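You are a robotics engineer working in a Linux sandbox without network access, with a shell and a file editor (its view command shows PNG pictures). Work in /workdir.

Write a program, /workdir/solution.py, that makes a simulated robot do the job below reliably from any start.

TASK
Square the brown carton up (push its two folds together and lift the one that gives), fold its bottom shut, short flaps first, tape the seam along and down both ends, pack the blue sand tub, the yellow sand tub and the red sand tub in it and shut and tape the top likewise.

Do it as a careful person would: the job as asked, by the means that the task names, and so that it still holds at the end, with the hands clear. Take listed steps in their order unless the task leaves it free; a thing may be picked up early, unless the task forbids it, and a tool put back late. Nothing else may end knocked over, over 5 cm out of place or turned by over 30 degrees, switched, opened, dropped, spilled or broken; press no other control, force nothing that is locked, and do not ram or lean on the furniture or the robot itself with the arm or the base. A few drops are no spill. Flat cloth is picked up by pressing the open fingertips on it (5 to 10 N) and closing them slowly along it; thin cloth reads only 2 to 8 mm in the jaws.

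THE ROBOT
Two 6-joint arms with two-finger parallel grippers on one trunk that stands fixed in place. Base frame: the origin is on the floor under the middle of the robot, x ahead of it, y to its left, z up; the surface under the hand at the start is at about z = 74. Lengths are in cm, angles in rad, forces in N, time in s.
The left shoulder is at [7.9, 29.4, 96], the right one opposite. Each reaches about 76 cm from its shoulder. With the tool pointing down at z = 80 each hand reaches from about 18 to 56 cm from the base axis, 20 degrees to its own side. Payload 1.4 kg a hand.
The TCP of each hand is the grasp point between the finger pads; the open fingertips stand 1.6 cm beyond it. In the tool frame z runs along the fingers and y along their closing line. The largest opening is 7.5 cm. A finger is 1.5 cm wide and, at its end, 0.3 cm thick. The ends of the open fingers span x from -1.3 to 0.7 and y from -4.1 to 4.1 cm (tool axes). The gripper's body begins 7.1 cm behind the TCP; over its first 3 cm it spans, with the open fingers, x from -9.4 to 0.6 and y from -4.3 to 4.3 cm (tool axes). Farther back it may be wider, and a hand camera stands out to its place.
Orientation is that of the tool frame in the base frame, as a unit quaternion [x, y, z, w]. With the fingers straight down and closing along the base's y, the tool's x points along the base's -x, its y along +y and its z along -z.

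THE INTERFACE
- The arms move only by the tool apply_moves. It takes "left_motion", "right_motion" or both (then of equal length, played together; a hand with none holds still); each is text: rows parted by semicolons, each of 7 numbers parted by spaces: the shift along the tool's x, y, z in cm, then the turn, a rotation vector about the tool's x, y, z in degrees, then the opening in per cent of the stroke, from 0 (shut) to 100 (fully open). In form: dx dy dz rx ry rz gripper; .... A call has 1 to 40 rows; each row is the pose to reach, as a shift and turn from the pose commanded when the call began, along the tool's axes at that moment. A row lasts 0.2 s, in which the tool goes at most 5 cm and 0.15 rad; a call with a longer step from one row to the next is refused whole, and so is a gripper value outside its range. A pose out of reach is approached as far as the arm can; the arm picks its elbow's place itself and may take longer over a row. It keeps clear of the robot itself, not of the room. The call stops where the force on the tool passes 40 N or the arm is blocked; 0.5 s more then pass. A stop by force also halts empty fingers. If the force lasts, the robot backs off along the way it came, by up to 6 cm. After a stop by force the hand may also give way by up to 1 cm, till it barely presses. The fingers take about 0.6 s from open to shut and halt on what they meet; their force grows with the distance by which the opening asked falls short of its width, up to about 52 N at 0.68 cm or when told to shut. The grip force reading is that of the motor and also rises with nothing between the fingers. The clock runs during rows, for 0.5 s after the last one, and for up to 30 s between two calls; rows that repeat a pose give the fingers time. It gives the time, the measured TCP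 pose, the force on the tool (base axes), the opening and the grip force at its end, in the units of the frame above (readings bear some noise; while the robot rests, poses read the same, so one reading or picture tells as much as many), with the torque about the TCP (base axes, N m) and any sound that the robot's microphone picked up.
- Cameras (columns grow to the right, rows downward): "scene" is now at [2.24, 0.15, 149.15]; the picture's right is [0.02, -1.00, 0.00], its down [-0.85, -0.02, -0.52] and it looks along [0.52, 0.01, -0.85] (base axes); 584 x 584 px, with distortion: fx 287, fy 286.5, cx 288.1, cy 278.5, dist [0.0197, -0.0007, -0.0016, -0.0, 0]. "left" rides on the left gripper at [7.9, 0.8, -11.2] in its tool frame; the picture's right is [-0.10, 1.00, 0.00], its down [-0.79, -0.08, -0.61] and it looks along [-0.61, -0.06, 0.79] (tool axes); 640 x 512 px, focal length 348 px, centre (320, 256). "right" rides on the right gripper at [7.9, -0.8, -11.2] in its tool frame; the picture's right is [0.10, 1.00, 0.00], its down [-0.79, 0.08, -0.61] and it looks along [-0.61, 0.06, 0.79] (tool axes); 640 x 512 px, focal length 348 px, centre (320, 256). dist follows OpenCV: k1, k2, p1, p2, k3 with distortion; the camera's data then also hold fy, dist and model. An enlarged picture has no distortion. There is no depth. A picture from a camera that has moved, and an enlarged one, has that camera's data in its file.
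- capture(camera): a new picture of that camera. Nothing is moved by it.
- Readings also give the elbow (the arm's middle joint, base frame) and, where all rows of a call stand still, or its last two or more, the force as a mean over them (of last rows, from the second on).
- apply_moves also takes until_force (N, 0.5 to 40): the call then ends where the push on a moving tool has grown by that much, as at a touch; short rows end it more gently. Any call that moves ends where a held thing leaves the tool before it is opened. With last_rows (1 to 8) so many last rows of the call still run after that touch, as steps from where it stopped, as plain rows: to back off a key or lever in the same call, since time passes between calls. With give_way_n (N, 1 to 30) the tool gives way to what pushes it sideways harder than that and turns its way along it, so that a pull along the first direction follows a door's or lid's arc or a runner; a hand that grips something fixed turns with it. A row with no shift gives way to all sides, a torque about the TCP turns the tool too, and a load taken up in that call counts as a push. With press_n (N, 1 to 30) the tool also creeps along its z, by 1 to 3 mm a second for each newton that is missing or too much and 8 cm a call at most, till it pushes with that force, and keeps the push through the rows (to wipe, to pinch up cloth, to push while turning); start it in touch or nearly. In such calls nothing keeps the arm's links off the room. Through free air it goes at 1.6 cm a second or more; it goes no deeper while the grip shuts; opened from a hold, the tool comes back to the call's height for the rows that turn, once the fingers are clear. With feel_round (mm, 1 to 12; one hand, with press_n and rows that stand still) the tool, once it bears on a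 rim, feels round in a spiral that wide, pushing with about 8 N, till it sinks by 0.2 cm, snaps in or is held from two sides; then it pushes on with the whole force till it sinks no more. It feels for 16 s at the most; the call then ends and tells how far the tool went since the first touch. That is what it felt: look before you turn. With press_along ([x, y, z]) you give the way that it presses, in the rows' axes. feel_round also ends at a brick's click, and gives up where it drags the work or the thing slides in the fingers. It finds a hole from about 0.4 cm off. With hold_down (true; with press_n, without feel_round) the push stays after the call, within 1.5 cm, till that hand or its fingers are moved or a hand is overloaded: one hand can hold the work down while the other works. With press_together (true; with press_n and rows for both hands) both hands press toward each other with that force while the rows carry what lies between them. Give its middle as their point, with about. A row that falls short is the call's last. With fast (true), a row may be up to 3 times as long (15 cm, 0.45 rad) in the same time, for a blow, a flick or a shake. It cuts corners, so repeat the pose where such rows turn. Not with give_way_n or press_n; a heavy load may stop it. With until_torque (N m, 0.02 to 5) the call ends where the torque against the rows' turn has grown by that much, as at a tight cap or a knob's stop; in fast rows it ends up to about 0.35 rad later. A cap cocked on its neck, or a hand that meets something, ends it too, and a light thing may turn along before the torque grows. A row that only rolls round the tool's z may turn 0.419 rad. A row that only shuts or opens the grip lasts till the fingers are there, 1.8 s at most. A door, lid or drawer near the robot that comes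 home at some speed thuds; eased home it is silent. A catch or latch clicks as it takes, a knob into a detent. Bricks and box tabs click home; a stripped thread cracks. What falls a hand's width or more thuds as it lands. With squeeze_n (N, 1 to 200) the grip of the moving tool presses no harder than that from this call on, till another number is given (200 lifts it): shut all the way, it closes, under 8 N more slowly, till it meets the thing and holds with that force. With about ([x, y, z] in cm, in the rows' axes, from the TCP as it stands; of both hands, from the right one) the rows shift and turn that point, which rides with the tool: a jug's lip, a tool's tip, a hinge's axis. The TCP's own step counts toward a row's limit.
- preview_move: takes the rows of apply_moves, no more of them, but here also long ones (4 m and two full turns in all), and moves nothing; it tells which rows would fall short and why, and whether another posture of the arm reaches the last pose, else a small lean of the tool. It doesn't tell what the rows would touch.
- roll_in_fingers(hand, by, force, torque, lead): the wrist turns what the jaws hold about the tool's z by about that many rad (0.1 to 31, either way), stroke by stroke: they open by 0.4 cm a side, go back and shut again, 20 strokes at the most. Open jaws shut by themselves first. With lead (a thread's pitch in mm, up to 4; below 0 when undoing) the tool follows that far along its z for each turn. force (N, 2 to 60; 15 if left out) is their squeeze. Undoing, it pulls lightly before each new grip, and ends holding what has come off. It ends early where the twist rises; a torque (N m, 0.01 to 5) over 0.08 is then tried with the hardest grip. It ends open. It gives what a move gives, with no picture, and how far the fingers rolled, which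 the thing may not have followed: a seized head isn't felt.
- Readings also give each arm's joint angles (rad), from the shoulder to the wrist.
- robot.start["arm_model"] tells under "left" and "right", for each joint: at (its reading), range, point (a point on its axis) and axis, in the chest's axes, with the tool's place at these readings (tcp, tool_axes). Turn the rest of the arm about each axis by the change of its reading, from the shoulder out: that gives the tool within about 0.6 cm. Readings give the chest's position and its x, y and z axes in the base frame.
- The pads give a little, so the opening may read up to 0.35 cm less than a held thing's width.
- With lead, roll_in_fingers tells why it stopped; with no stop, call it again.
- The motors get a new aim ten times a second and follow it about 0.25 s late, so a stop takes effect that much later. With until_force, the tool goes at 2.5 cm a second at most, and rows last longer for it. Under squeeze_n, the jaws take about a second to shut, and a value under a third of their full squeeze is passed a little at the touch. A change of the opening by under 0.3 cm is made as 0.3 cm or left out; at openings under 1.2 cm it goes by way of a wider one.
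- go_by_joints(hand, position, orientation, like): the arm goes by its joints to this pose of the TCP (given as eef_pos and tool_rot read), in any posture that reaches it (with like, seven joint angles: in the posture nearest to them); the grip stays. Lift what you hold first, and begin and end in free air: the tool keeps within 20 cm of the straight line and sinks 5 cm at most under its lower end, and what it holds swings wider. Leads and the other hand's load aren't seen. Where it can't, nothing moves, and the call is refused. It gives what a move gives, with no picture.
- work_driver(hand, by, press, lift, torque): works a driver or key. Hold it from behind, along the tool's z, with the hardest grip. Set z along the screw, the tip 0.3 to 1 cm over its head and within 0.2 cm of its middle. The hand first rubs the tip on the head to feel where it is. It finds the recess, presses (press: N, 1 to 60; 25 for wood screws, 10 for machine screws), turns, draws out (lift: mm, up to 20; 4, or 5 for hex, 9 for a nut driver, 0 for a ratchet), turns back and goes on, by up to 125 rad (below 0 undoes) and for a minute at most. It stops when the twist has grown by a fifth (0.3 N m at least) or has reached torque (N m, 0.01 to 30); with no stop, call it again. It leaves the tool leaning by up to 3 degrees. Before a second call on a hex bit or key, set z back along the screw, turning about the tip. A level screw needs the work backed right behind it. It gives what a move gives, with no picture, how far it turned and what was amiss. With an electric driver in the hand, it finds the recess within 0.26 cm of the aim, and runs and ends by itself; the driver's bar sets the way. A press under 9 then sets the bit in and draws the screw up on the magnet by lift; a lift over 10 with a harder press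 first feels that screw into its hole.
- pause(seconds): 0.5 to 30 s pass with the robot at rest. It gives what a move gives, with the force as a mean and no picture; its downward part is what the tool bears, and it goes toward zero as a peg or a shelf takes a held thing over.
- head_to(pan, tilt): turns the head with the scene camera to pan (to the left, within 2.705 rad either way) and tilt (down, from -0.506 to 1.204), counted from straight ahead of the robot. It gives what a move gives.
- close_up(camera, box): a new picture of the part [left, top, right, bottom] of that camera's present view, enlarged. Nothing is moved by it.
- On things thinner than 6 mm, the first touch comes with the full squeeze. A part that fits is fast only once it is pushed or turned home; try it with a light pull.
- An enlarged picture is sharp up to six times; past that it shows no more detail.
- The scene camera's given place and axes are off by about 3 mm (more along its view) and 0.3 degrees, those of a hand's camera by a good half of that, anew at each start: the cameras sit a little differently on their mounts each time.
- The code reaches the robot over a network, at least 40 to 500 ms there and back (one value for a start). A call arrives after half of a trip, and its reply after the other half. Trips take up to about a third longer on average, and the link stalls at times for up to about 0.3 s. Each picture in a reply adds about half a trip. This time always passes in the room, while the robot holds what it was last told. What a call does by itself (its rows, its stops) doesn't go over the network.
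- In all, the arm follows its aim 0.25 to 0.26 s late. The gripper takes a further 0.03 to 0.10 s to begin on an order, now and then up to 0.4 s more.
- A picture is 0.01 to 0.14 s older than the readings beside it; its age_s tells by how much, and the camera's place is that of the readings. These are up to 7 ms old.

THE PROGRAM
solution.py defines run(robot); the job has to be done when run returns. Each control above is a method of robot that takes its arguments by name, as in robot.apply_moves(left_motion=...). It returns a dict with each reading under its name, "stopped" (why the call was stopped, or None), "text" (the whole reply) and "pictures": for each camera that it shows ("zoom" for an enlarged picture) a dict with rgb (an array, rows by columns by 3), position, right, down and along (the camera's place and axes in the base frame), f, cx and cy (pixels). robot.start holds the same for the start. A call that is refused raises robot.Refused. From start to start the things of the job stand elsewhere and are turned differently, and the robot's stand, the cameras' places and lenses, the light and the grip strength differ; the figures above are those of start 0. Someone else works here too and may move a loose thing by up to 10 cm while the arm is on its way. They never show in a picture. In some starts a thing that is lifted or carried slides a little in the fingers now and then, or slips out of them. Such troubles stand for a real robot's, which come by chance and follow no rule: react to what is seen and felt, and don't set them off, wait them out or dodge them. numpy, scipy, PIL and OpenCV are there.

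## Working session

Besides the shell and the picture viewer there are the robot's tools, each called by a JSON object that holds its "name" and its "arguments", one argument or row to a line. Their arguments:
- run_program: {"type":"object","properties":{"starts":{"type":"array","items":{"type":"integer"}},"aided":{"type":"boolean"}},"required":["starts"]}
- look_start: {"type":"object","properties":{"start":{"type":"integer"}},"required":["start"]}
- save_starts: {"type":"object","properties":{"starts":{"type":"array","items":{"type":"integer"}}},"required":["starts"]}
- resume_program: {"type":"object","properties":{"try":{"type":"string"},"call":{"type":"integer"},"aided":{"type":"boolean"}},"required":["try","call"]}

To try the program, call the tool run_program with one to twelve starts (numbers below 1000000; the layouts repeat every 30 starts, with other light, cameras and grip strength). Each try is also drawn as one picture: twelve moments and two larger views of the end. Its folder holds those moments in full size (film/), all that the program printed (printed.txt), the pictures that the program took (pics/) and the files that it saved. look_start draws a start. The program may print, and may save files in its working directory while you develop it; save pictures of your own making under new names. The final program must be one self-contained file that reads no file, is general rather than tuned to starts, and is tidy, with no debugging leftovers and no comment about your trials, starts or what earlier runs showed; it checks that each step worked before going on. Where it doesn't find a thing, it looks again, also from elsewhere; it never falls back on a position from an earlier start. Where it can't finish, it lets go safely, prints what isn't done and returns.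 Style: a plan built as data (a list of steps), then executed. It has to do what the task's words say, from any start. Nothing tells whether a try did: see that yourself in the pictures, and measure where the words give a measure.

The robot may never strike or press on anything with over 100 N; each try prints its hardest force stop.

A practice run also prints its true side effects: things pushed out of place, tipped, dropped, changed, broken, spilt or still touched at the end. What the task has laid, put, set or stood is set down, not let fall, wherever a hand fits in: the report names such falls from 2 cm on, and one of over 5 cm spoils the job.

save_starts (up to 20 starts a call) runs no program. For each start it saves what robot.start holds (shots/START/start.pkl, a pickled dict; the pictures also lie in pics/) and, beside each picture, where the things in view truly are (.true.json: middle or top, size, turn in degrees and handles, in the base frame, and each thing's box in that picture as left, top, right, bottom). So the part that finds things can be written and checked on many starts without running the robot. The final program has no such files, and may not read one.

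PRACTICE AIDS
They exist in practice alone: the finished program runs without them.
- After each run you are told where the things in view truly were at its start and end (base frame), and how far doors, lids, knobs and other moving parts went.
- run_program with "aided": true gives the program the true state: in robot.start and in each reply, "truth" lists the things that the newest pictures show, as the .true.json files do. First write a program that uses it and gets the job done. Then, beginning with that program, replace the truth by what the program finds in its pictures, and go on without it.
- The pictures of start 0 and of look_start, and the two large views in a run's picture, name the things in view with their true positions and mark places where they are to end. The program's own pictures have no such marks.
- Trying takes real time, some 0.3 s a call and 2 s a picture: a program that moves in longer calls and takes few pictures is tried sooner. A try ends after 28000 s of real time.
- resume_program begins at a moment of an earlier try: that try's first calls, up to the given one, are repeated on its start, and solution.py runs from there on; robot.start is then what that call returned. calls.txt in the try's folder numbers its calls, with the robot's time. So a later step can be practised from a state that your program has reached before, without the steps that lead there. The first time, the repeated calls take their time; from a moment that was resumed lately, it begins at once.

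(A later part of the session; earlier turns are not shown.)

```bash
cd /workdir && wc -l src/* && cat src/a_base.py
```

```text
   539 src/a_base.py
    49 src/b_things.py
   189 src/c_see.py
    82 src/c_true.py
   308 src/c_work.py
   395 src/d_carton.py
   107 src/dev.py
   169 src/e_pack.py
   269 src/e_tape.py
   115 src/f_plan.py
    61 src/t_truth.py
     3 src/z_dev.py
  2286 total
"""Erect a flat carton, tape its bottom, pack three sand tubs, and tape its top.

Lengths are in cm, forces in N, and angles in degrees except for joint angles.
"""
import math
from collections import namedtuple
from functools import partial
from itertools import product, takewhile

import cv2
import numpy as np
from scipy import ndimage
from scipy.optimize import least_squares, minimize
from scipy.spatial.transform import Rotation

X, Y, Z = np.eye(3)
HANDS = ('left', 'right')
TABLE = 74.0
STROKE = 7.5


class Trouble(Exception):
    """A step could not be done, or did not have its effect."""


# ---------------------------------------------------------------- geometry

def vec(*values):
    return np.array(values, float)


def norm(v):
    return float(np.linalg.norm(v))


def unit(v):
    return np.asarray(v, float) / norm(v)


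def cos(deg):
    return math.cos(math.radians(deg))


def sin(deg):
    return math.sin(math.radians(deg))


def toward(deg):
    return vec(cos(deg), sin(deg), 0)


def heading(v):
    return math.degrees(math.atan2(v[1], v[0]))


def wrap(deg, period=360):
    return (deg + period / 2) % period - period / 2


def level(p, z):
    return vec(p[0], p[1], z)


def turn(axis, deg):
    return Rotation.from_rotvec(unit(axis) * math.radians(deg)).as_matrix()


def rotvec(R):
    return Rotation.from_matrix(R).as_rotvec()


def blend(R0, R1, t):
    return R0 @ Rotation.from_rotvec(t * rotvec(R0.T @ R1)).as_matrix()


def frame(z, y):
    """Tool axes with the fingers along z, closing as nearly as can be along y."""
    z = unit(z)
    y = unit(y - z * np.dot(y, z))
    return np.column_stack([np.cross(y, z), y, z])


def lean(azimuth, tilt=0.0, roll=0.0):
    """Tool axes with the fingers tilted from straight down toward an azimuth."""
    return turn(Z, azimuth) @ turn(Y, -tilt) @ np.diag([-1.0, 1.0, -1.0]) @ turn(Z, roll)


class Block(namedtuple('Block', 'centre yaw half')):
    """An upright box that the arms keep clear of when they travel."""

    def gap(self, balls):
        d = np.abs((balls[:, :3] - self.centre) @ turn(Z, self.yaw)) - self.half
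        return np.linalg.norm(np.maximum(d, 0), axis=1) + np.minimum(d.max(1), 0) - balls[:, 3]


def ball_gap(a, b):
    return (np.linalg.norm(a[:, None, :3] - b[None, :, :3], axis=2) - a[:, None, 3] - b[None, :, 3]).min()


# ---------------------------------------------------------------- arms

TCP = vec(0, 0, 0)
TIP = vec(-0.3, 0, 1.6)
WRIST = vec(-4.4, 0, -16.6)
STRAIGHT_ELBOW = 0.3
YIELD = 0.15
SLACK, SLACK_PER_NEWTON = 5.2, 0.36
JOINT_STIFFNESS = vec(80, 80, 80, 10, 10, 10)
FINGER_BALLS = np.array([[-0.3, 0, 0.5, 1.1], [-1.2, 0, -2, 1.6], [-2.8, 0, -5, 2.4]])
HAND_BALLS = np.array([[x, y, -8.8, 2.6] for x in (-7.2, -4.4, -1.6) for y in (-2.6, 2.6)]
                      + [[-4.4, 0, -12.5, 3.4], [*WRIST, 3.6], [2, 0, -12.5, 1.2], [5, 0, -12.5, 1.2], [8.2, 0, -12, 1.9]])

ROOMY = vec(0.2, 0.2, 0.55, 0.2, 0.2, 0.2)
UPPER_ARM = 7
BODY = Block(vec(0, 0, 75), 0, vec(14, 36, 22)), Block(vec(0, 0, 125), 0, vec(9, 9, 30))

Way = namedtuple('Way', 'p R grip force', defaults=(None, None, None, None))
Way.__doc__ = 'Where the working point goes, the tool axes, the opening (%) and the push; None keeps what it was.'
NO_PUSH = vec(0, 0, 0)


class Arm:
    """One arm: its kinematics, the error of its readings, and what it has been told."""

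    def __init__(self, name, model, chest):
        self.name = name
        self.used = [i for i, axis in enumerate(model['axis']) if norm(axis) > 0.5]
        self.q0 = np.array(model['at'])[self.used]
        self.low, self.high = np.array(model['range'])[self.used].T
        self.low[2] = STRAIGHT_ELBOW
        self.points = np.array(model['point'])[self.used] + chest
        self.axes = np.array([unit(model['axis'][i]) for i in self.used])
        self.skews = [np.cross(np.eye(3), axis) for axis in self.axes]
        self.p0 = np.array(model['tcp']) + chest
        self.R0 = Rotation.from_matrix(np.array(model['tool_axes']).T).as_matrix()
        self.dq, self.dp = np.zeros(6), np.zeros(3)
        self.point = TIP
        self.release()
        self.q = self.width = self.command = self.aim = self.grip = self.camera = None
        self.force = self.last_push = NO_PUSH
        self.adrift, self.slack = False, SLACK

    def take(self, weight, weight_at, balls, put_back):
        """Note what the hand now holds, and how that can be set down safely."""
        self.weight, self.weight_at, self.held, self.put_back = weight, weight_at, balls, put_back

    def release(self):
        self.take(0.0, TCP, np.zeros((0, 4)), None)

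    def chain(self, q):
        """The tool's pose, and each joint's point and axis, as the robot reckons them."""
        R, shift, points, axes = np.eye(3), np.zeros(3), [], []
        for K, axis, p, d in zip(self.skews, self.axes, self.points, q - self.q0):
            points.append(R @ p + shift)
            axes.append(R @ axis)
            step = np.eye(3) + math.sin(d) * K + (1 - math.cos(d)) * K @ K
            shift = shift + R @ (p - step @ p)
            R = R @ step
        return R @ self.p0 + shift, R @ self.R0, np.array(points), np.array(axes)

    def fk(self, q):
        p, R = self.chain(q + self.dq)[:2]
        return p + self.dp, R

    def ik(self, p, R, q, true=True):
        """Joint angles for a TCP pose, and their margin to the limits (below 0: out of reach)."""
        dq, dp = (self.dq, self.dp) if true else (0, 0)
        for _ in range(40):
            p1, R1, points, axes = self.chain(q + dq)
            error = np.r_[(p - dp - p1) / 20, rotvec(R @ R1.T)]
            if np.abs(error).max() < 1e-4:
                break
            J = np.vstack([np.cross(axes, p1 - points).T / 20, axes.T])
            step = np.linalg.solve(J.T @ J + 1e-4 * np.eye(6), J.T @ error)
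            q = np.clip(q + step * min(1, 0.4 / np.abs(step).max()), self.low, self.high)
        miss = np.abs(error).max()
        return q, (min((q - self.low).min(), (self.high - q).min()) if miss < 3e-3 else -miss)

    def solve(self, p, R):
        wrist = p + R @ WRIST - self.points[0]
        swing = self.axes[0][2] * math.atan2(wrist[1], wrist[0])
        seeds = [self.q] + [vec(swing, *rest, 1.57, roll) for roll in (0, -1.5, 1.5)
                            for rest in ((0.5, 1.6, 0.5), (0.3, 2.2, -0.8))]
        best = None
        for seed in seeds:
            best = max(filter(None, (best, self.ik(p, R, seed))), key=lambda found: found[1])
            if best[1] > 0:
                break
        return best

    def closest(self, p, R, q):
        """Joint angles for a TCP pose. Near the joints' limits the working point keeps its place, and the tool turns a little."""
        q, margin = self.ik(p, R, q)
        low, high = self.low + (0.03, 0.03, 0.12, 0.03, 0.03, 0.03), self.high - 0.03
        if margin > 0 and (low < q).all() and (q < high).all():
            return q

        def misses(q):
            p1, R1 = self.fk(q)
            return np.r_[p1 - p + (R1 - R) @ self.point, 5 * rotvec(R1 @ R.T)]

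        fit = least_squares(misses, np.clip(q, low + 1e-6, high - 1e-6), bounds=(low, high))
        dev_closest(self, p, fit)  #DEV
        if norm(fit.fun) > 1.25:
            raise Trouble('the %s hand cannot reach its place' % self.name)
        return fit.x

    def ease(self, ways):
        """How well all these ways are within reach: the least margin to a joint's limit, as far as that matters."""
        return min(0.2, *(self.solve(way.p - way.R @ self.point, way.R)[1] for way in ways))

    def sag(self, q, force):
        """How far the soft joints yield while the tool carries its load and pushes with this force."""
        p, R, points, axes = self.chain(q + self.dq)
        torque = np.cross(p + R @ self.point - points, -force) + np.cross(p + R @ self.weight_at - points, -self.weight * Z)
        return (torque * axes).sum(1) / 100 / JOINT_STIFFNESS

    def command_for(self, q, force):
        """The pose to command for a push. A hand that lags too far behind counts as blocked, so the push may be lessened."""
        place = self.fk(q)[0]
        for share in np.linspace(1, 0.3, 15):
            p, R = self.chain(np.clip(q - self.sag(q, share * force), self.low + 0.01, self.high - 0.01))[:2]
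            if norm(p - place) < self.slack + SLACK_PER_NEWTON * norm(share * force + self.weight * Z):
                break
        DEV.setdefault('share', {})[self.name] = share if force.any() else 1  #DEV
        return p, R

    def balls(self, q, grip=None):
        """Spheres (x, y, z, radius) that cover the arm and what it holds."""
        p, R, points, axes = self.chain(q + self.dq)
        spread = vec(0, (self.grip if grip is None else grip) / 200 * STROKE, 0, 0)
        tool = np.vstack([FINGER_BALLS + spread, FINGER_BALLS - spread, HAND_BALLS, self.held])
        wrist, along = p + R @ WRIST, unit(points[3] - points[2])
        across = np.cross(axes[2], along)
        knee = points[2] + 6 * along + 5.5 * across * np.sign(across[2])
        parts = [np.c_[p + tool[:, :3] @ R.T, tool[:, 3]],
                 [[*(wrist + 6.3 * unit(points[4] - wrist)), 3.7], [*points[2], 6], [*(wrist + points[3]) / 2, 3.8]],
                 np.c_[np.linspace(knee, points[3], 7), np.full(7, 3.9)],
                 np.c_[np.linspace(points[1], points[2], UPPER_ARM), np.full(UPPER_ARM, 3.9)]]
        return np.vstack(parts) + np.r_[self.dp, 0]

    def reckon_aim(self):
        """Work out from the command where the hand has been sent."""
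        q = self.ik(*self.command, self.q, true=False)[0]
        self.aim = self.fk(q + self.sag(q, self.force))

    def settle(self):
        """At the start and after a stop, the arm is commanded to where it stood, which is about where it stands."""
        self.command, self.force, self.adrift = self.command_for(self.q, NO_PUSH), NO_PUSH, True
        self.reckon_aim()

    def at(self):
        """Where the working point is."""
        p, R = self.fk(self.q)
        return p + R @ self.point

    def goal(self):
        """Where the working point has been sent."""
        return self.aim[0] + self.aim[1] @ self.point

    def way(self):
        """The waypoint to which the hand has been sent."""
        return Way(self.goal(), self.aim[1], self.grip, self.force)


# ---------------------------------------------------------------- pictures

class View:
    """A picture with its camera."""

    def __init__(self, picture):
        self.rgb = np.asarray(picture['rgb'])
        self.p = np.array(picture['position'], float)
        self.R = np.array([picture['right'], picture['down'], picture['along']], float)
        self.K = np.array([[picture['f'], 0, picture['cx']], [0, picture.get('fy', picture['f']), picture['cy']], [0, 0, 1]], float)
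        self.dist = np.array(picture.get('dist', np.zeros(5)), float)

    def pixel(self, points):
        c = (np.asarray(points, float) - self.p) @ self.R.T
        depth = np.maximum(c[..., 2], 0.5)
        x, y = c[..., 0] / depth, c[..., 1] / depth
        if self.dist.any():
            k1, k2, p1, p2, k3 = self.dist
            r2 = x * x + y * y
            gain = 1 + r2 * (k1 + r2 * (k2 + r2 * k3))
            x, y = x * gain + 2 * p1 * x * y + p2 * (r2 + 2 * x * x), y * gain + p1 * (r2 + 2 * y * y) + 2 * p2 * x * y
        return np.stack([self.K[0, 0] * x + self.K[0, 2], self.K[1, 1] * y + self.K[1, 2]], -1)

    def ray(self, pixels):
        pixels = np.asarray(pixels, float)
        flat = cv2.undistortPoints(pixels.reshape(-1, 1, 2), self.K, self.dist).reshape(-1, 2)
        return (np.c_[flat, np.ones(len(flat))] @ self.R).reshape(pixels.shape[:-1] + (3,))

    def on_level(self, pixels, z):
        d = self.ray(pixels)
        return self.p + d * ((z - self.p[2]) / d[..., 2])[..., None]

    def sample(self, image, points):
        """An image's values where a grid of points is seen."""
        pixels = self.pixel(points).astype(np.float32)
        return cv2.remap(image, pixels[..., 0], pixels[..., 1], cv2.INTER_LINEAR)

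    def scale(self, point):
        """Pixels per cm at a point."""
        return self.K[0, 0] / np.maximum((np.asarray(point) - self.p) @ self.R[2], 1)


# ---------------------------------------------------------------- the robot

class Rig:
    """Moves the arms in true coordinates, with pushes, and takes pictures."""

    def __init__(self, robot):
        self.robot = robot
        start = robot.start
        start = dev_start(start)  #DEV
        chest = np.array(start['chest position'], float)
        self.arms = {hand: Arm(hand, start['arm_model'][hand], chest) for hand in HANDS}
        self.left, self.right = self.arms.values()
        self.blocks = {}
        self.scene = self.head = None
        self.sounds = ''
        self.read(start)
        for arm in self.arms.values():
            arm.grip = min(100.0, arm.width / STROKE * 100)
            arm.settle()
            view, (p, R) = View(start['pictures'][arm.name]), arm.command
            arm.camera = (view.p - p) @ R, view.R @ R

    def read(self, reply):
        dev_read(self, reply)  #DEV
        self.sounds += ''.join(line for line in reply.get('text', '').split('\n') if line.startswith('heard:'))
        for hand, arm in self.arms.items():
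            if hand + '_eef_pos' in reply:
                pose = np.array(reply[hand + '_eef_pos'], float), Rotation.from_quat(reply[hand + '_tool_rot']).as_matrix()
                arm.q = arm.ik(*pose, np.array(reply[hand + '_joint angles'])[arm.used], true=False)[0]
                arm.width = reply[hand + '_width']
        return reply

    def heard(self):
        sounds, self.sounds = self.sounds, ''
        return sounds

    def move(self, left=None, right=None, step=3.0, swing=0.11, hold=0):
        """Take one or both hands through waypoints, by so many cm and rad a row at most."""
        ways = {self.arms[hand]: [w] if isinstance(w, Way) else w for hand, w in zip(HANDS, (left, right)) if w is not None}
        last = {arm: arm.way() for arm in ways}
        rows = {arm: [] for arm in ways}
        for k in range(max(map(len, ways.values()))):
            ahead = {arm: Way(*(old if new is None else new for old, new in zip(last[arm], w[min(k, len(w) - 1)])))
                     for arm, w in ways.items()}
            count = max(self.row_count(arm, last[arm], ahead[arm], step, swing) for arm in ways)
            for arm in ways:
                a, b = last[arm], ahead[arm]
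                rows[arm] += [Way(a.p + (b.p - a.p) * t, blend(a.R, b.R, t), b.grip, a.force + (b.force - a.force) * t)
                              for t in np.arange(1, count + 1) / count]
            last = ahead
        self.play({arm: r + r[-1:] * hold for arm, r in rows.items()})

    def follow(self, only=1, **ways):
        """Take hands through waypoints, making up at each for how far the soft arms fell short (only along some axes)."""
        extras = {hand: np.zeros(3) for hand in ways}
        DEV['quiet'] = 1  #DEV
        for row in zip(*ways.values()):
            self.move(step=1, **{hand: way._replace(p=way.p + extras[hand]) for hand, way in zip(ways, row)})
            dev_follow(self, ways, row, extras)  #DEV
            for hand, way in zip(ways, row):
                extra = extras[hand] + 0.8 * only * (way.p - self.arms[hand].at())
                extras[hand] = extra / max(1, norm(extra) / 3)
        DEV['quiet'] = 0  #DEV

    def feel(self, arm, place):
        """From just above a surface, lower a hand by a slowly growing push, and return the height at which it bears."""
        for _ in range(5):
            self.move(**{arm.name: [Way(place, force=-push * Z) for push in np.linspace(0, 7, 11)]}, step=0.6)
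            sunk, place = (place - arm.at())[2], level(place, arm.at()[2])
            if sunk < 0.5:
                return place[2] + YIELD
        raise Trouble('there is nothing under the %s hand' % arm.name)

    @staticmethod
    def row_count(arm, a, b, step, swing):
        push = norm(b.force - a.force)
        shift = max(norm(b.p - a.p) / step, norm(b.p - a.p - (b.R - a.R) @ arm.point) / 3.5)
        return max(1, math.ceil(max(shift + push / 2, norm(rotvec(a.R.T @ b.R)) / swing + push / 4) - 1e-6))

    @staticmethod
    def commands(arm, rows):
        """Each row with the pose that has to be commanded for it."""
        q, out = arm.q, []
        for row in rows:
            q = arm.closest(row.p - row.R @ arm.point, row.R, q)
            dev_row(arm, q, min((q - arm.low).min(), (arm.high - q).min()))  #DEV
            out.append((row, arm.command_for(q, row.force)))
        return out

    @staticmethod
    def divided(plans):
        """Split any row whose command is too far from the one before it."""
        out = {arm: [(None, arm.command)] for arm in plans}
        for rows in zip(*plans.values()):
            jumps = [(arm, row, *out[arm][-1][1], *command) for arm, (row, command) in zip(plans, rows)]
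            count = 1 + int(max(max(norm(p - p0) / 4.9, norm(rotvec(R0.T @ R)) / 0.147) for _, _, p0, R0, p, R in jumps))
            for arm, row, p0, R0, p, R in jumps:
                out[arm] += [(row, (p0 + (p - p0) * t, blend(R0, R, t))) for t in np.arange(1, count + 1) / count]
        return {arm: plan[1:] for arm, plan in out.items()}

    def send(self, plans):
        """Make one call of these rows."""
        motion = {}
        for arm, plan in plans.items():
            p0, R0 = arm.command
            motion[arm.name + '_motion'] = ';'.join(
                ' '.join('%.3f' % v for v in (*(R0.T @ (p - p0)), *np.degrees(rotvec(R0.T @ R)), row.grip))
                for row, (p, R) in plan)
        try:
            reply = self.read(self.robot.apply_moves(**motion))
        except self.robot.Refused as refusal:
            raise Trouble('a move was refused: %s' % refusal) from None
        for arm, plan in plans.items():
            row, arm.command = plan[-1]
            arm.aim, arm.grip, arm.force = (row.p - row.R @ arm.point, row.R), row.grip, row.force
            arm.last_push = row.force
        dev_moved(self, plans, reply)  #DEV
        return reply

    def play(self, rows, restarts=2):
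        """Run through the rows. Where a hand counts as blocked though it is in its place, it goes on with a lighter push."""
        plans = self.divided({arm: self.commands(arm, ways) for arm, ways in rows.items()})
        count = max(map(len, plans.values()))
        for first in range(0, count, 40):
            reply = self.send({arm: plan[first:first + 40] for arm, plan in plans.items()})
            if reply['stopped'] or 'out of reach' in reply['text']:
                break
        else:
            return
        last = min(first + 40, count) - 1
        rest = {arm: [row for row, _ in plans[arm][last:]] if arm in plans else [arm.way()] * (count - last) for arm in self.arms.values()}
        astray = max(norm(arm.at() - arm.goal()) - 0.12 * norm(arm.force) for arm in plans)
        for arm in self.arms.values() if reply['stopped'] else plans:
            arm.settle()
        if not ('blocked' in (reply['stopped'] or '') and restarts and astray < 3):
            raise Trouble('a move was stopped: %s' % (reply['stopped'] or 'out of reach'))
        for arm in plans:
            arm.slack = max(arm.slack - 0.7, SLACK - 1.4)
        self.play(rest, restarts - 1)

    def clearance(self, arm, q, other, grip=None):
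        balls = arm.balls(q, grip)
        return min(ball_gap(balls, other) - 1, *(block.gap(balls).min() for block in self.blocks.values()),
                   *(block.gap(balls[:-UPPER_ARM]).min() for block in BODY))

    def route(self, arm, end, grip):
        """Joint waypoints from where the arm is to the end, clear of the blocks and of the robot itself."""
        start = arm.closest(*arm.aim, arm.q)
        other = next(a.balls(a.q) for a in self.arms.values() if a is not arm)
        ends = [(arm.fk(q)[0], self.clearance(arm, q, other, grip)) for q in (start, end)]

        def steps(a, b):
            return list(np.linspace(a, b, 2 + int(np.abs((b - a) * (3, 3, 2.5, 1.5, 1.2, 1)).max() / 0.16))[1:])

        def is_clear(q):
            p = arm.fk(q)[0]
            need = min([3.5] + [gap - 0.4 + 0.3 * max(0, norm(p - at) - 2) for at, gap in ends])
            return self.clearance(arm, q, other, grip) > need

        def grow(paths, target):
            path = min(paths, key=lambda path: norm(path[-1] - target))
            whole = steps(path[-1], target)
            free = list(takewhile(is_clear, whole))
            paths.append(path + free)
            return len(free) == len(whole)

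        chance = np.random.default_rng(0)
        trees = [[start]], [[end]]
        for k in range(500):
            if grow(trees[k % 2], trees[1 - k % 2][-1][-1]):
                break
            bend = chance.normal(0, min(0.2 + k / 100, 0.8), 6) * (0.7, 1, 1, 1, 0.7, 0.3)
            grow(trees[k % 2], np.clip(start + chance.uniform() * (end - start) + bend, arm.low + 0.2, arm.high - ROOMY))
        else:
            log('NO WAY', np.round(start, 2), np.round(end, 2), [(f1(p), round(g, 1)) for p, g in ends])  #DEV
            raise Trouble('there is no free way for the %s hand' % arm.name)
        path = trees[0][-1] + trees[1][-1][-2::-1]
        for _ in range(40 if k else 0):
            i, j = sorted(chance.integers(len(path), size=2))
            cut = steps(path[i], path[j])
            if len(cut) < j - i and all(map(is_clear, cut)):
                path[i + 1:j + 1] = cut
        return path

    def travel(self, arm, way):
        """Take one hand through free air to a waypoint."""
        p = way.p - way.R @ arm.point
        end = arm.closest(p, way.R, arm.solve(p, way.R)[0])
        grip = arm.grip if way.grip is None else way.grip
        poses = [arm.fk(q) for q in self.route(arm, end, grip)]
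        self.move(**{arm.name: [Way(p + R @ arm.point, R, grip, NO_PUSH) for p, R in poses]}, step=4.2, swing=0.135)
        if arm.adrift:
            self.renew_command(arm)

    def renew_command(self, arm):
        """Rows only shift the last command. A move by joints sets it outright, so that it is known exactly again."""
        p, R = arm.command
        try:
            reply = self.robot.go_by_joints(hand=arm.name, position=p.tolist(), orientation=Rotation.from_matrix(R).as_quat().tolist(),
                                            like=np.insert(arm.q, 2, 0).tolist())
        except self.robot.Refused:
            log('   RENEW refused')  #DEV
            return
        arm.adrift = bool(self.read(reply)['stopped'])
        log('   RENEW', arm.name, f1(arm.at() - arm.goal()), reply['stopped'] or '')  #DEV

    def wait(self, seconds):
        self.read(self.robot.pause(seconds=seconds))

    def look(self, camera='scene'):
        view = View(self.read(self.robot.capture(camera=camera))['pictures'][camera])
        if camera == 'scene':
            self.scene = view
        else:
            arm = self.arms[camera]
            p, R = arm.fk(arm.q)
            view.p, view.R = p + R @ arm.camera[0], arm.camera[1] @ R.T
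        return view

    def face(self, pan, tilt):
        if self.head != (pan, tilt):
            self.head = pan, tilt
            self.read(self.robot.head_to(pan=pan, tilt=tilt))
            self.look()

    def zoom(self, point, radius):
        """An enlarged picture of the scene within so many cm of a point."""
        height, width = self.scene.rgb.shape[:2]
        half = min(radius * self.scene.scale(point), min(height, width) / 2 - 1)
        u, v = np.clip(self.scene.pixel(point), half, (width - half, height - half))
        reply = self.robot.close_up(camera='scene', box=[int(u - half), int(v - half), int(u + half), int(v + half)])
        return View(self.read(reply)['pictures']['zoom'])
```

```bash
cd /workdir && cat src/e_tape.py
```

```text
# ---------------------------------------------------------------- the tape gun

Grasp = namedtuple('Grasp', 'place axes')
Grasp.__doc__ = "The TCP and the tool axes in the gun's own axes."


def handle_grasp(tilt, reverse=False):
    return Grasp(HANDLE, frame(vec(sin(tilt), 0, -cos(tilt)), -Y if reverse else Y))


# Only with the hand the other way round can the roller be brought to both ends of the carton.
TAPING = handle_grasp(15, reverse=True)
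MOVING = [handle_grasp(tilt) for tilt in range(19, 60, 6)] + [handle_grasp(tilt, reverse=True) for tilt in (15, 25, 5)]


def at_handle(gun, grasp, above=0.0, back=0.0, grip=None):
    R = turn(Z, gun.yaw) @ grasp.axes
    return Way(gun.hub + turn(Z, gun.yaw) @ grasp.place + above * Z - back * R[:, 2], R, grip)


def hold_gun(job, grasp):
    job.grasp = grasp
    job.rig.right.take(GUN_WEIGHT, (GUN_MIDDLE - grasp.place) @ grasp.axes,
                       np.c_[(GUN_BALLS[:, :3] - grasp.place) @ grasp.axes, GUN_BALLS[:, 3]], partial(lay_gun, job, job.gun))


def take_gun(job, grasp):
    """Come over the gun's handle, centre the fingers on it by the hand's own camera, and lift it."""
    rig, arm = job.rig, job.rig.right
    arm.point = TCP
    rig.travel(arm, at_handle(job.gun, grasp, 0, 7, 80))
    view = rig.look('right')
    beside = np.linspace(-4, 4, 41)
    top = job.gun.hub + np.array([[HANDLE + vec(f, l, 1.3) for l in beside] for f in range(-6, 3)]) @ turn(Z, job.gun.yaw).T
    red = view.sample(Colours(view, job.table).red.astype(np.float32), top) > 0.5
    middles = [beside[row].mean() for row in red if 7 < row.sum() < 20]
    log('   HAND gun', red.sum(1), f1(middles))  #DEV
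    if len(middles) < 3 or abs(np.median(middles)) > 1.8:
        raise Trouble('the tape gun has been moved')
    gun = job.gun._replace(hub=job.gun.hub + np.median(middles) * toward(job.gun.yaw + 90))
    rig.move(right=[at_handle(gun, grasp, 0, 4), at_handle(gun, grasp)], step=2)
    rig.move(right=Way(grip=0), hold=2)
    if not 1.6 < arm.width < 2.9:
        raise Trouble("the right hand has missed the tape gun's handle")
    del rig.blocks['gun']
    hold_gun(job, grasp)
    rig.move(right=at_handle(gun, grasp, 4), step=1)


def lay_gun(job, gun):
    """The gun sags in the fingers, so its head lands first; it is let go only when the handle is down too."""
    rig, arm, grasp = job.rig, job.rig.right, job.grasp
    arm.point = TCP
    rig.travel(arm, at_handle(gun, grasp, 5))
    rig.move(right=at_handle(gun, grasp, 0.5), step=1)
    arm.release()
    rig.follow(only=Z, right=[at_handle(gun, grasp)] * 2)
    rig.move(right=Way(arm.at() - 0.3 * Z, grip=80), hold=2)
    rig.move(right=at_handle(gun, grasp, 0, 7))
    job.gun = gun
    rig.blocks['gun'] = gun_block(gun)


def gun_lies_at(job, place):
    gun, place = see_gun(job), getattr(job, place)
    return norm(gun_block(gun).centre - gun_block(place).centre) < 2.8 and abs(gun.yaw - place.yaw) < 12


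def move_gun(job, place):
    """Lay the gun elsewhere. The grasp leans as far as the reach demands; if none suits both places, it goes in two stages."""
    def ease(grasp):
        return arm.ease([at_handle(gun, grasp, *offset) for gun in (job.gun, goal) for offset in ((0, 0), (5, 0), (0, 7))])

    arm = job.rig.right
    for _ in range(2):
        if gun_lies_at(job, place):
            return
        arm.point = TCP
        for share in (1, 0.6, 0.4):
            goal = Gun(*(a + share * (b - a) for a, b in zip(job.gun, getattr(job, place))))
            grasp = max(MOVING, key=ease)
            if ease(grasp) > 0.1:
                break
        log('   share', share, 'tilt %.0f' % math.degrees(math.asin(grasp.axes[0, 2])), ease(grasp))  #DEV
        take_gun(job, grasp)
        lay_gun(job, goal)
        park(job, 'right')


# ---------------------------------------------------------------- taping

TAIL = 5.0
FAR_TILT = -55
WALL_PUSH, TOP_PUSH = 3.8, 6.0


class Seam:
    """Places for the roller: so far along the seam from its right end, and so high over the shut flaps."""

    def __init__(self, job):
        self.rig, self.arm, self.grasp = job.rig, job.rig.right, job.grasp
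        self.s, self.n = job.box.s, job.box.n
        self.corner = job.box.rim + BOARD * Z - END * self.s
        self.arm.point = (ROLLER - self.grasp.place) @ self.grasp.axes

    def way(self, along, up, tilt=0, ahead=0.0, down=0.0):
        head, left = sin(tilt) * self.s - cos(tilt) * Z, -sin(tilt) * Z - cos(tilt) * self.s
        R = np.column_stack([head, left, np.cross(head, left)]) @ self.grasp.axes
        return Way(self.corner + along * self.s + up * Z, R, 0, ahead * self.s - down * Z)

    def roller(self):
        offset = self.arm.at() - self.corner
        return offset @ self.s, offset[2]

    def go(self, *places, step=1.5):
        DEV['quiet'] = 1  #DEV
        self.rig.move(right=[self.way(*place) for place in places], step=step)
        DEV['quiet'] = 0; log('t%.0f' % DEV['time'], f1(places[-1]), '-> s %.2f z %.2f n %.2f' % (*self.roller(), (self.arm.at() - self.corner) @ self.n), '*%.2f' % DEV['share']['right'] if DEV['share']['right'] < 1 else '', DEV.pop('heard', ''))  #DEV
        if abs((self.arm.at() - self.corner) @ self.n) > 2:
            raise Trouble('the roller has run off the seam')
        return self.roller()


def hold_flaps(job):
    """Press both long flaps shut with the left hand's two fingertips. A push that slants along the fingers spares the soft wrist."""
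    rig, box = job.rig, job.box
    spot, slant = box.rim + 7.5 * box.s, -Z - 0.35 * box.s
    rig.left.point = TIP
    hovers = [Way(spot + 8 * Z, lean(box.yaw - 180, tilt), 100) for tilt in range(41, 66, 2)]
    rig.travel(rig.left, max(hovers, key=lambda way: min(0.15, rig.left.ease([way]))))
    log('   TILT', round(math.degrees(math.acos(-rig.left.aim[1][2, 2]))))  #DEV
    confirm_box(job)
    rig.move(left=Way(spot + 4.2 * Z), step=1.5)
    rig.move(left=[Way(spot + 3.4 * Z, None, 80, 4 * slant), Way(spot + 2.1 * Z - 0.3 * box.s, None, 54, 9 * slant),
                   Way(spot + 0.4 * Z - 0.6 * box.s, None, 40, 12 * slant)], step=1)
    angles()  #DEV
    if (rig.left.at() - spot)[2] > 1.8:
        raise Trouble('the long flaps do not go shut')
    job.expect(flaps=(90, 90, 90, 90))
    see_box(job)


def see_roller(job):
    """The gun shifts in the fingers, so hold its head beyond the carton's end and measure how it sits."""
    seam = Seam(job)
    job.rig.travel(seam.arm, seam.way(-5.5, -2))
    job.rig.wait(0.5)
    p, R = seam.arm.fk(seam.arm.q)
    view = job.rig.zoom(seam.arm.at() + 5 * Z, 13)
    colours = Colours(view, job.table)
    carton = silhouette(view, carton_shape(job.stance, job.carton)) > 0
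    evidence = evidence_of(colours.orange, carton | ~(colours.orange | colours.table & (colours.light < 0.2)))

    def grasp(values):
        return Grasp(TAPING.place + vec(values[1], 0, values[2]), turn(Y, values[0]) @ TAPING.axes)

    def shape(values):
        place, axes = grasp(values)
        return head_shape(p - R @ axes.T @ place, R @ axes.T)

    values, misfit = fit_outline(view, evidence, shape, [vec(sag, 0, 0) for sag in range(-20, 21, 4)], (2, 0.4, 0.4),
                                 lambda v: 0.01 * (v[1] ** 2 + v[2] ** 2))
    log('   ROLLER', f1(values), 'misfit %.2f' % misfit); dev_overlay('roller', view, evidence, shape(values))  #DEV
    if misfit > 0.35 or abs(values[0]) > 18:
        raise Trouble('the tape gun has slipped in the fingers')
    hold_gun(job, grasp(values))


def start_strip(seam):
    """Stick the tape to the right end wall, and roll it up over the edge and onto the flaps. Returns where that wall is."""
    seam.go((-4, -TAIL), (-3, -TAIL))
    seam.rig.heard()
    wall = seam.go((-ROLLER_RADIUS - 0.6, -TAIL, 0, 2.5))[0]
    wall = seam.go((wall, -TAIL, 0, WALL_PUSH))[0]
    seam.go((wall, -2, 0, WALL_PUSH), step=1)
    if 'rip' not in seam.rig.heard():
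        raise Trouble('the tape does not stick to the end wall')
    for height in np.arange(-1.5, 3, 0.4):
        along, up = seam.go((wall, height, 0, WALL_PUSH))
        if along > wall + ROLLER_RADIUS:
            break
    along, up = seam.go((max(along, wall + 3), height + 0.8, 0, 0, TOP_PUSH))
    if along < wall + 2:
        raise Trouble('the roller has not come over the edge')
    seam.go((wall + 8.5, up, 0, 0.5, TOP_PUSH), step=1)
    return wall


def anchor(job):
    """Move the left hand out of the gun's way, and hold the carton down by its far side."""
    rig, arm, box = job.rig, job.rig.left, job.box
    rig.move(left=[Way(force=NO_PUSH), Way(arm.goal() + 3 * Z + 2 * box.s, None, 0)])
    spot = box.rim + 6.5 * box.s + 6.2 * box.n
    rig.travel(arm, Way(spot + 3.5 * Z, lean(box.yaw - 221, 68, -35), 0))
    rig.move(left=Way(spot), step=1.5)
    rig.move(left=Way(arm.at(), force=-12 * Z))
    angles()  #DEV


def end_strip(job, seam, first_wall):
    """Roll the tape on over the left edge and down the left end wall, and tip the gun till its blade cuts."""
    rig = job.rig
    begin, top = seam.roller()
    edge = first_wall + ROLLER_RADIUS + 2 * END
    for t in (1 / 3, 2 / 3, 1):
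        top = seam.go((begin + t * (edge - 3 - begin), top, t * FAR_TILT, 0.3, TOP_PUSH), step=1)[1]
    rig.zoom(job.box.rim, 20); angles(); gun_truth(job, seam)  #DEV
    for ahead in np.arange(edge - 2.5, edge + 4, 0.5):
        along, up = seam.go((ahead, top, FAR_TILT, 0, 4.5))
        if up < top - 1.3:
            break
    wall = seam.go((along, top - 2.4, FAR_TILT, -2, 1.5))[0]
    wall = seam.go((wall, top - 2.4, FAR_TILT, -WALL_PUSH, 1))[0]
    low = top - ROLLER_RADIUS - TAIL + 0.3
    seam.go((wall, low, FAR_TILT, -WALL_PUSH), step=1)
    rig.zoom(job.box.rim, 20); angles(); gun_truth(job, seam)  #DEV
    rig.heard()
    for tilt in (-46, -41, -38, -35):
        seam.go((wall, low, tilt, -WALL_PUSH))
        if 'snap' in rig.heard():
            break
    seam.go((wall, low, tilt - 5), (wall + 1.5, low, tilt - 5))
    rig.move(left=[Way(force=NO_PUSH), Way(rig.left.goal() + 2 * Z), Way(rig.left.goal() + 3 * Z + 3 * seam.n)])
    park(job, 'left')
    seam.go((wall + 3, low + 1, tilt - 5), (wall + 3, top + 2, tilt - 5))


def tape(job):
    """Shut the long flaps and lay one strip from the right end wall along the seam to the left end wall."""
    see_box(job)
    see_gun(job)
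    take_gun(job, TAPING)
    hold_flaps(job)
    see_roller(job)
    seam = Seam(job)
    gun_truth(job, seam)  #DEV
    wall = start_strip(seam)
    anchor(job)
    end_strip(job, seam, wall)
    lay_gun(job, job.gun_rest)
    park(job)


def tape_cover(job):
    """The shares of the seam and of the top of the left end wall that are redder than the board beside them."""
    box = job.box
    view = job.rig.zoom(box.rim, 16)
    colour = log_colour(view)
    redness = colour[..., 0] - colour[..., 2]
    seam = [box.rim + BOARD * Z + along * box.s for along in np.linspace(-10.3, 10.3, 30)]
    tail = [box.rim + END * box.s - down * Z for down in np.linspace(0.6, 5.4, 25)]
    shares = []
    for line in (seam, tail):
        near, left, right, far = view.sample(redness, np.array([line + aside * box.n for aside in (-5.5, -0.5, 0.5, 5.5)]))
        excess = np.minimum(left, right) - (near + far) / 2
        log('   COVER', np.round(100 * np.percentile(excess, (0, 25, 50, 100))))  #DEV
        shares.append((excess > 0.08).mean())
    return shares


def is_taped(job):
    see_box(job)
    seam, tail = tape_cover(job)
    job.expect(flaps=(90, 90, 90, 90))
    if seam < 0.5:
        see_box(job, scan=(NEAR, FAR))
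    return seam > 0.9 and tail > 0.5
```

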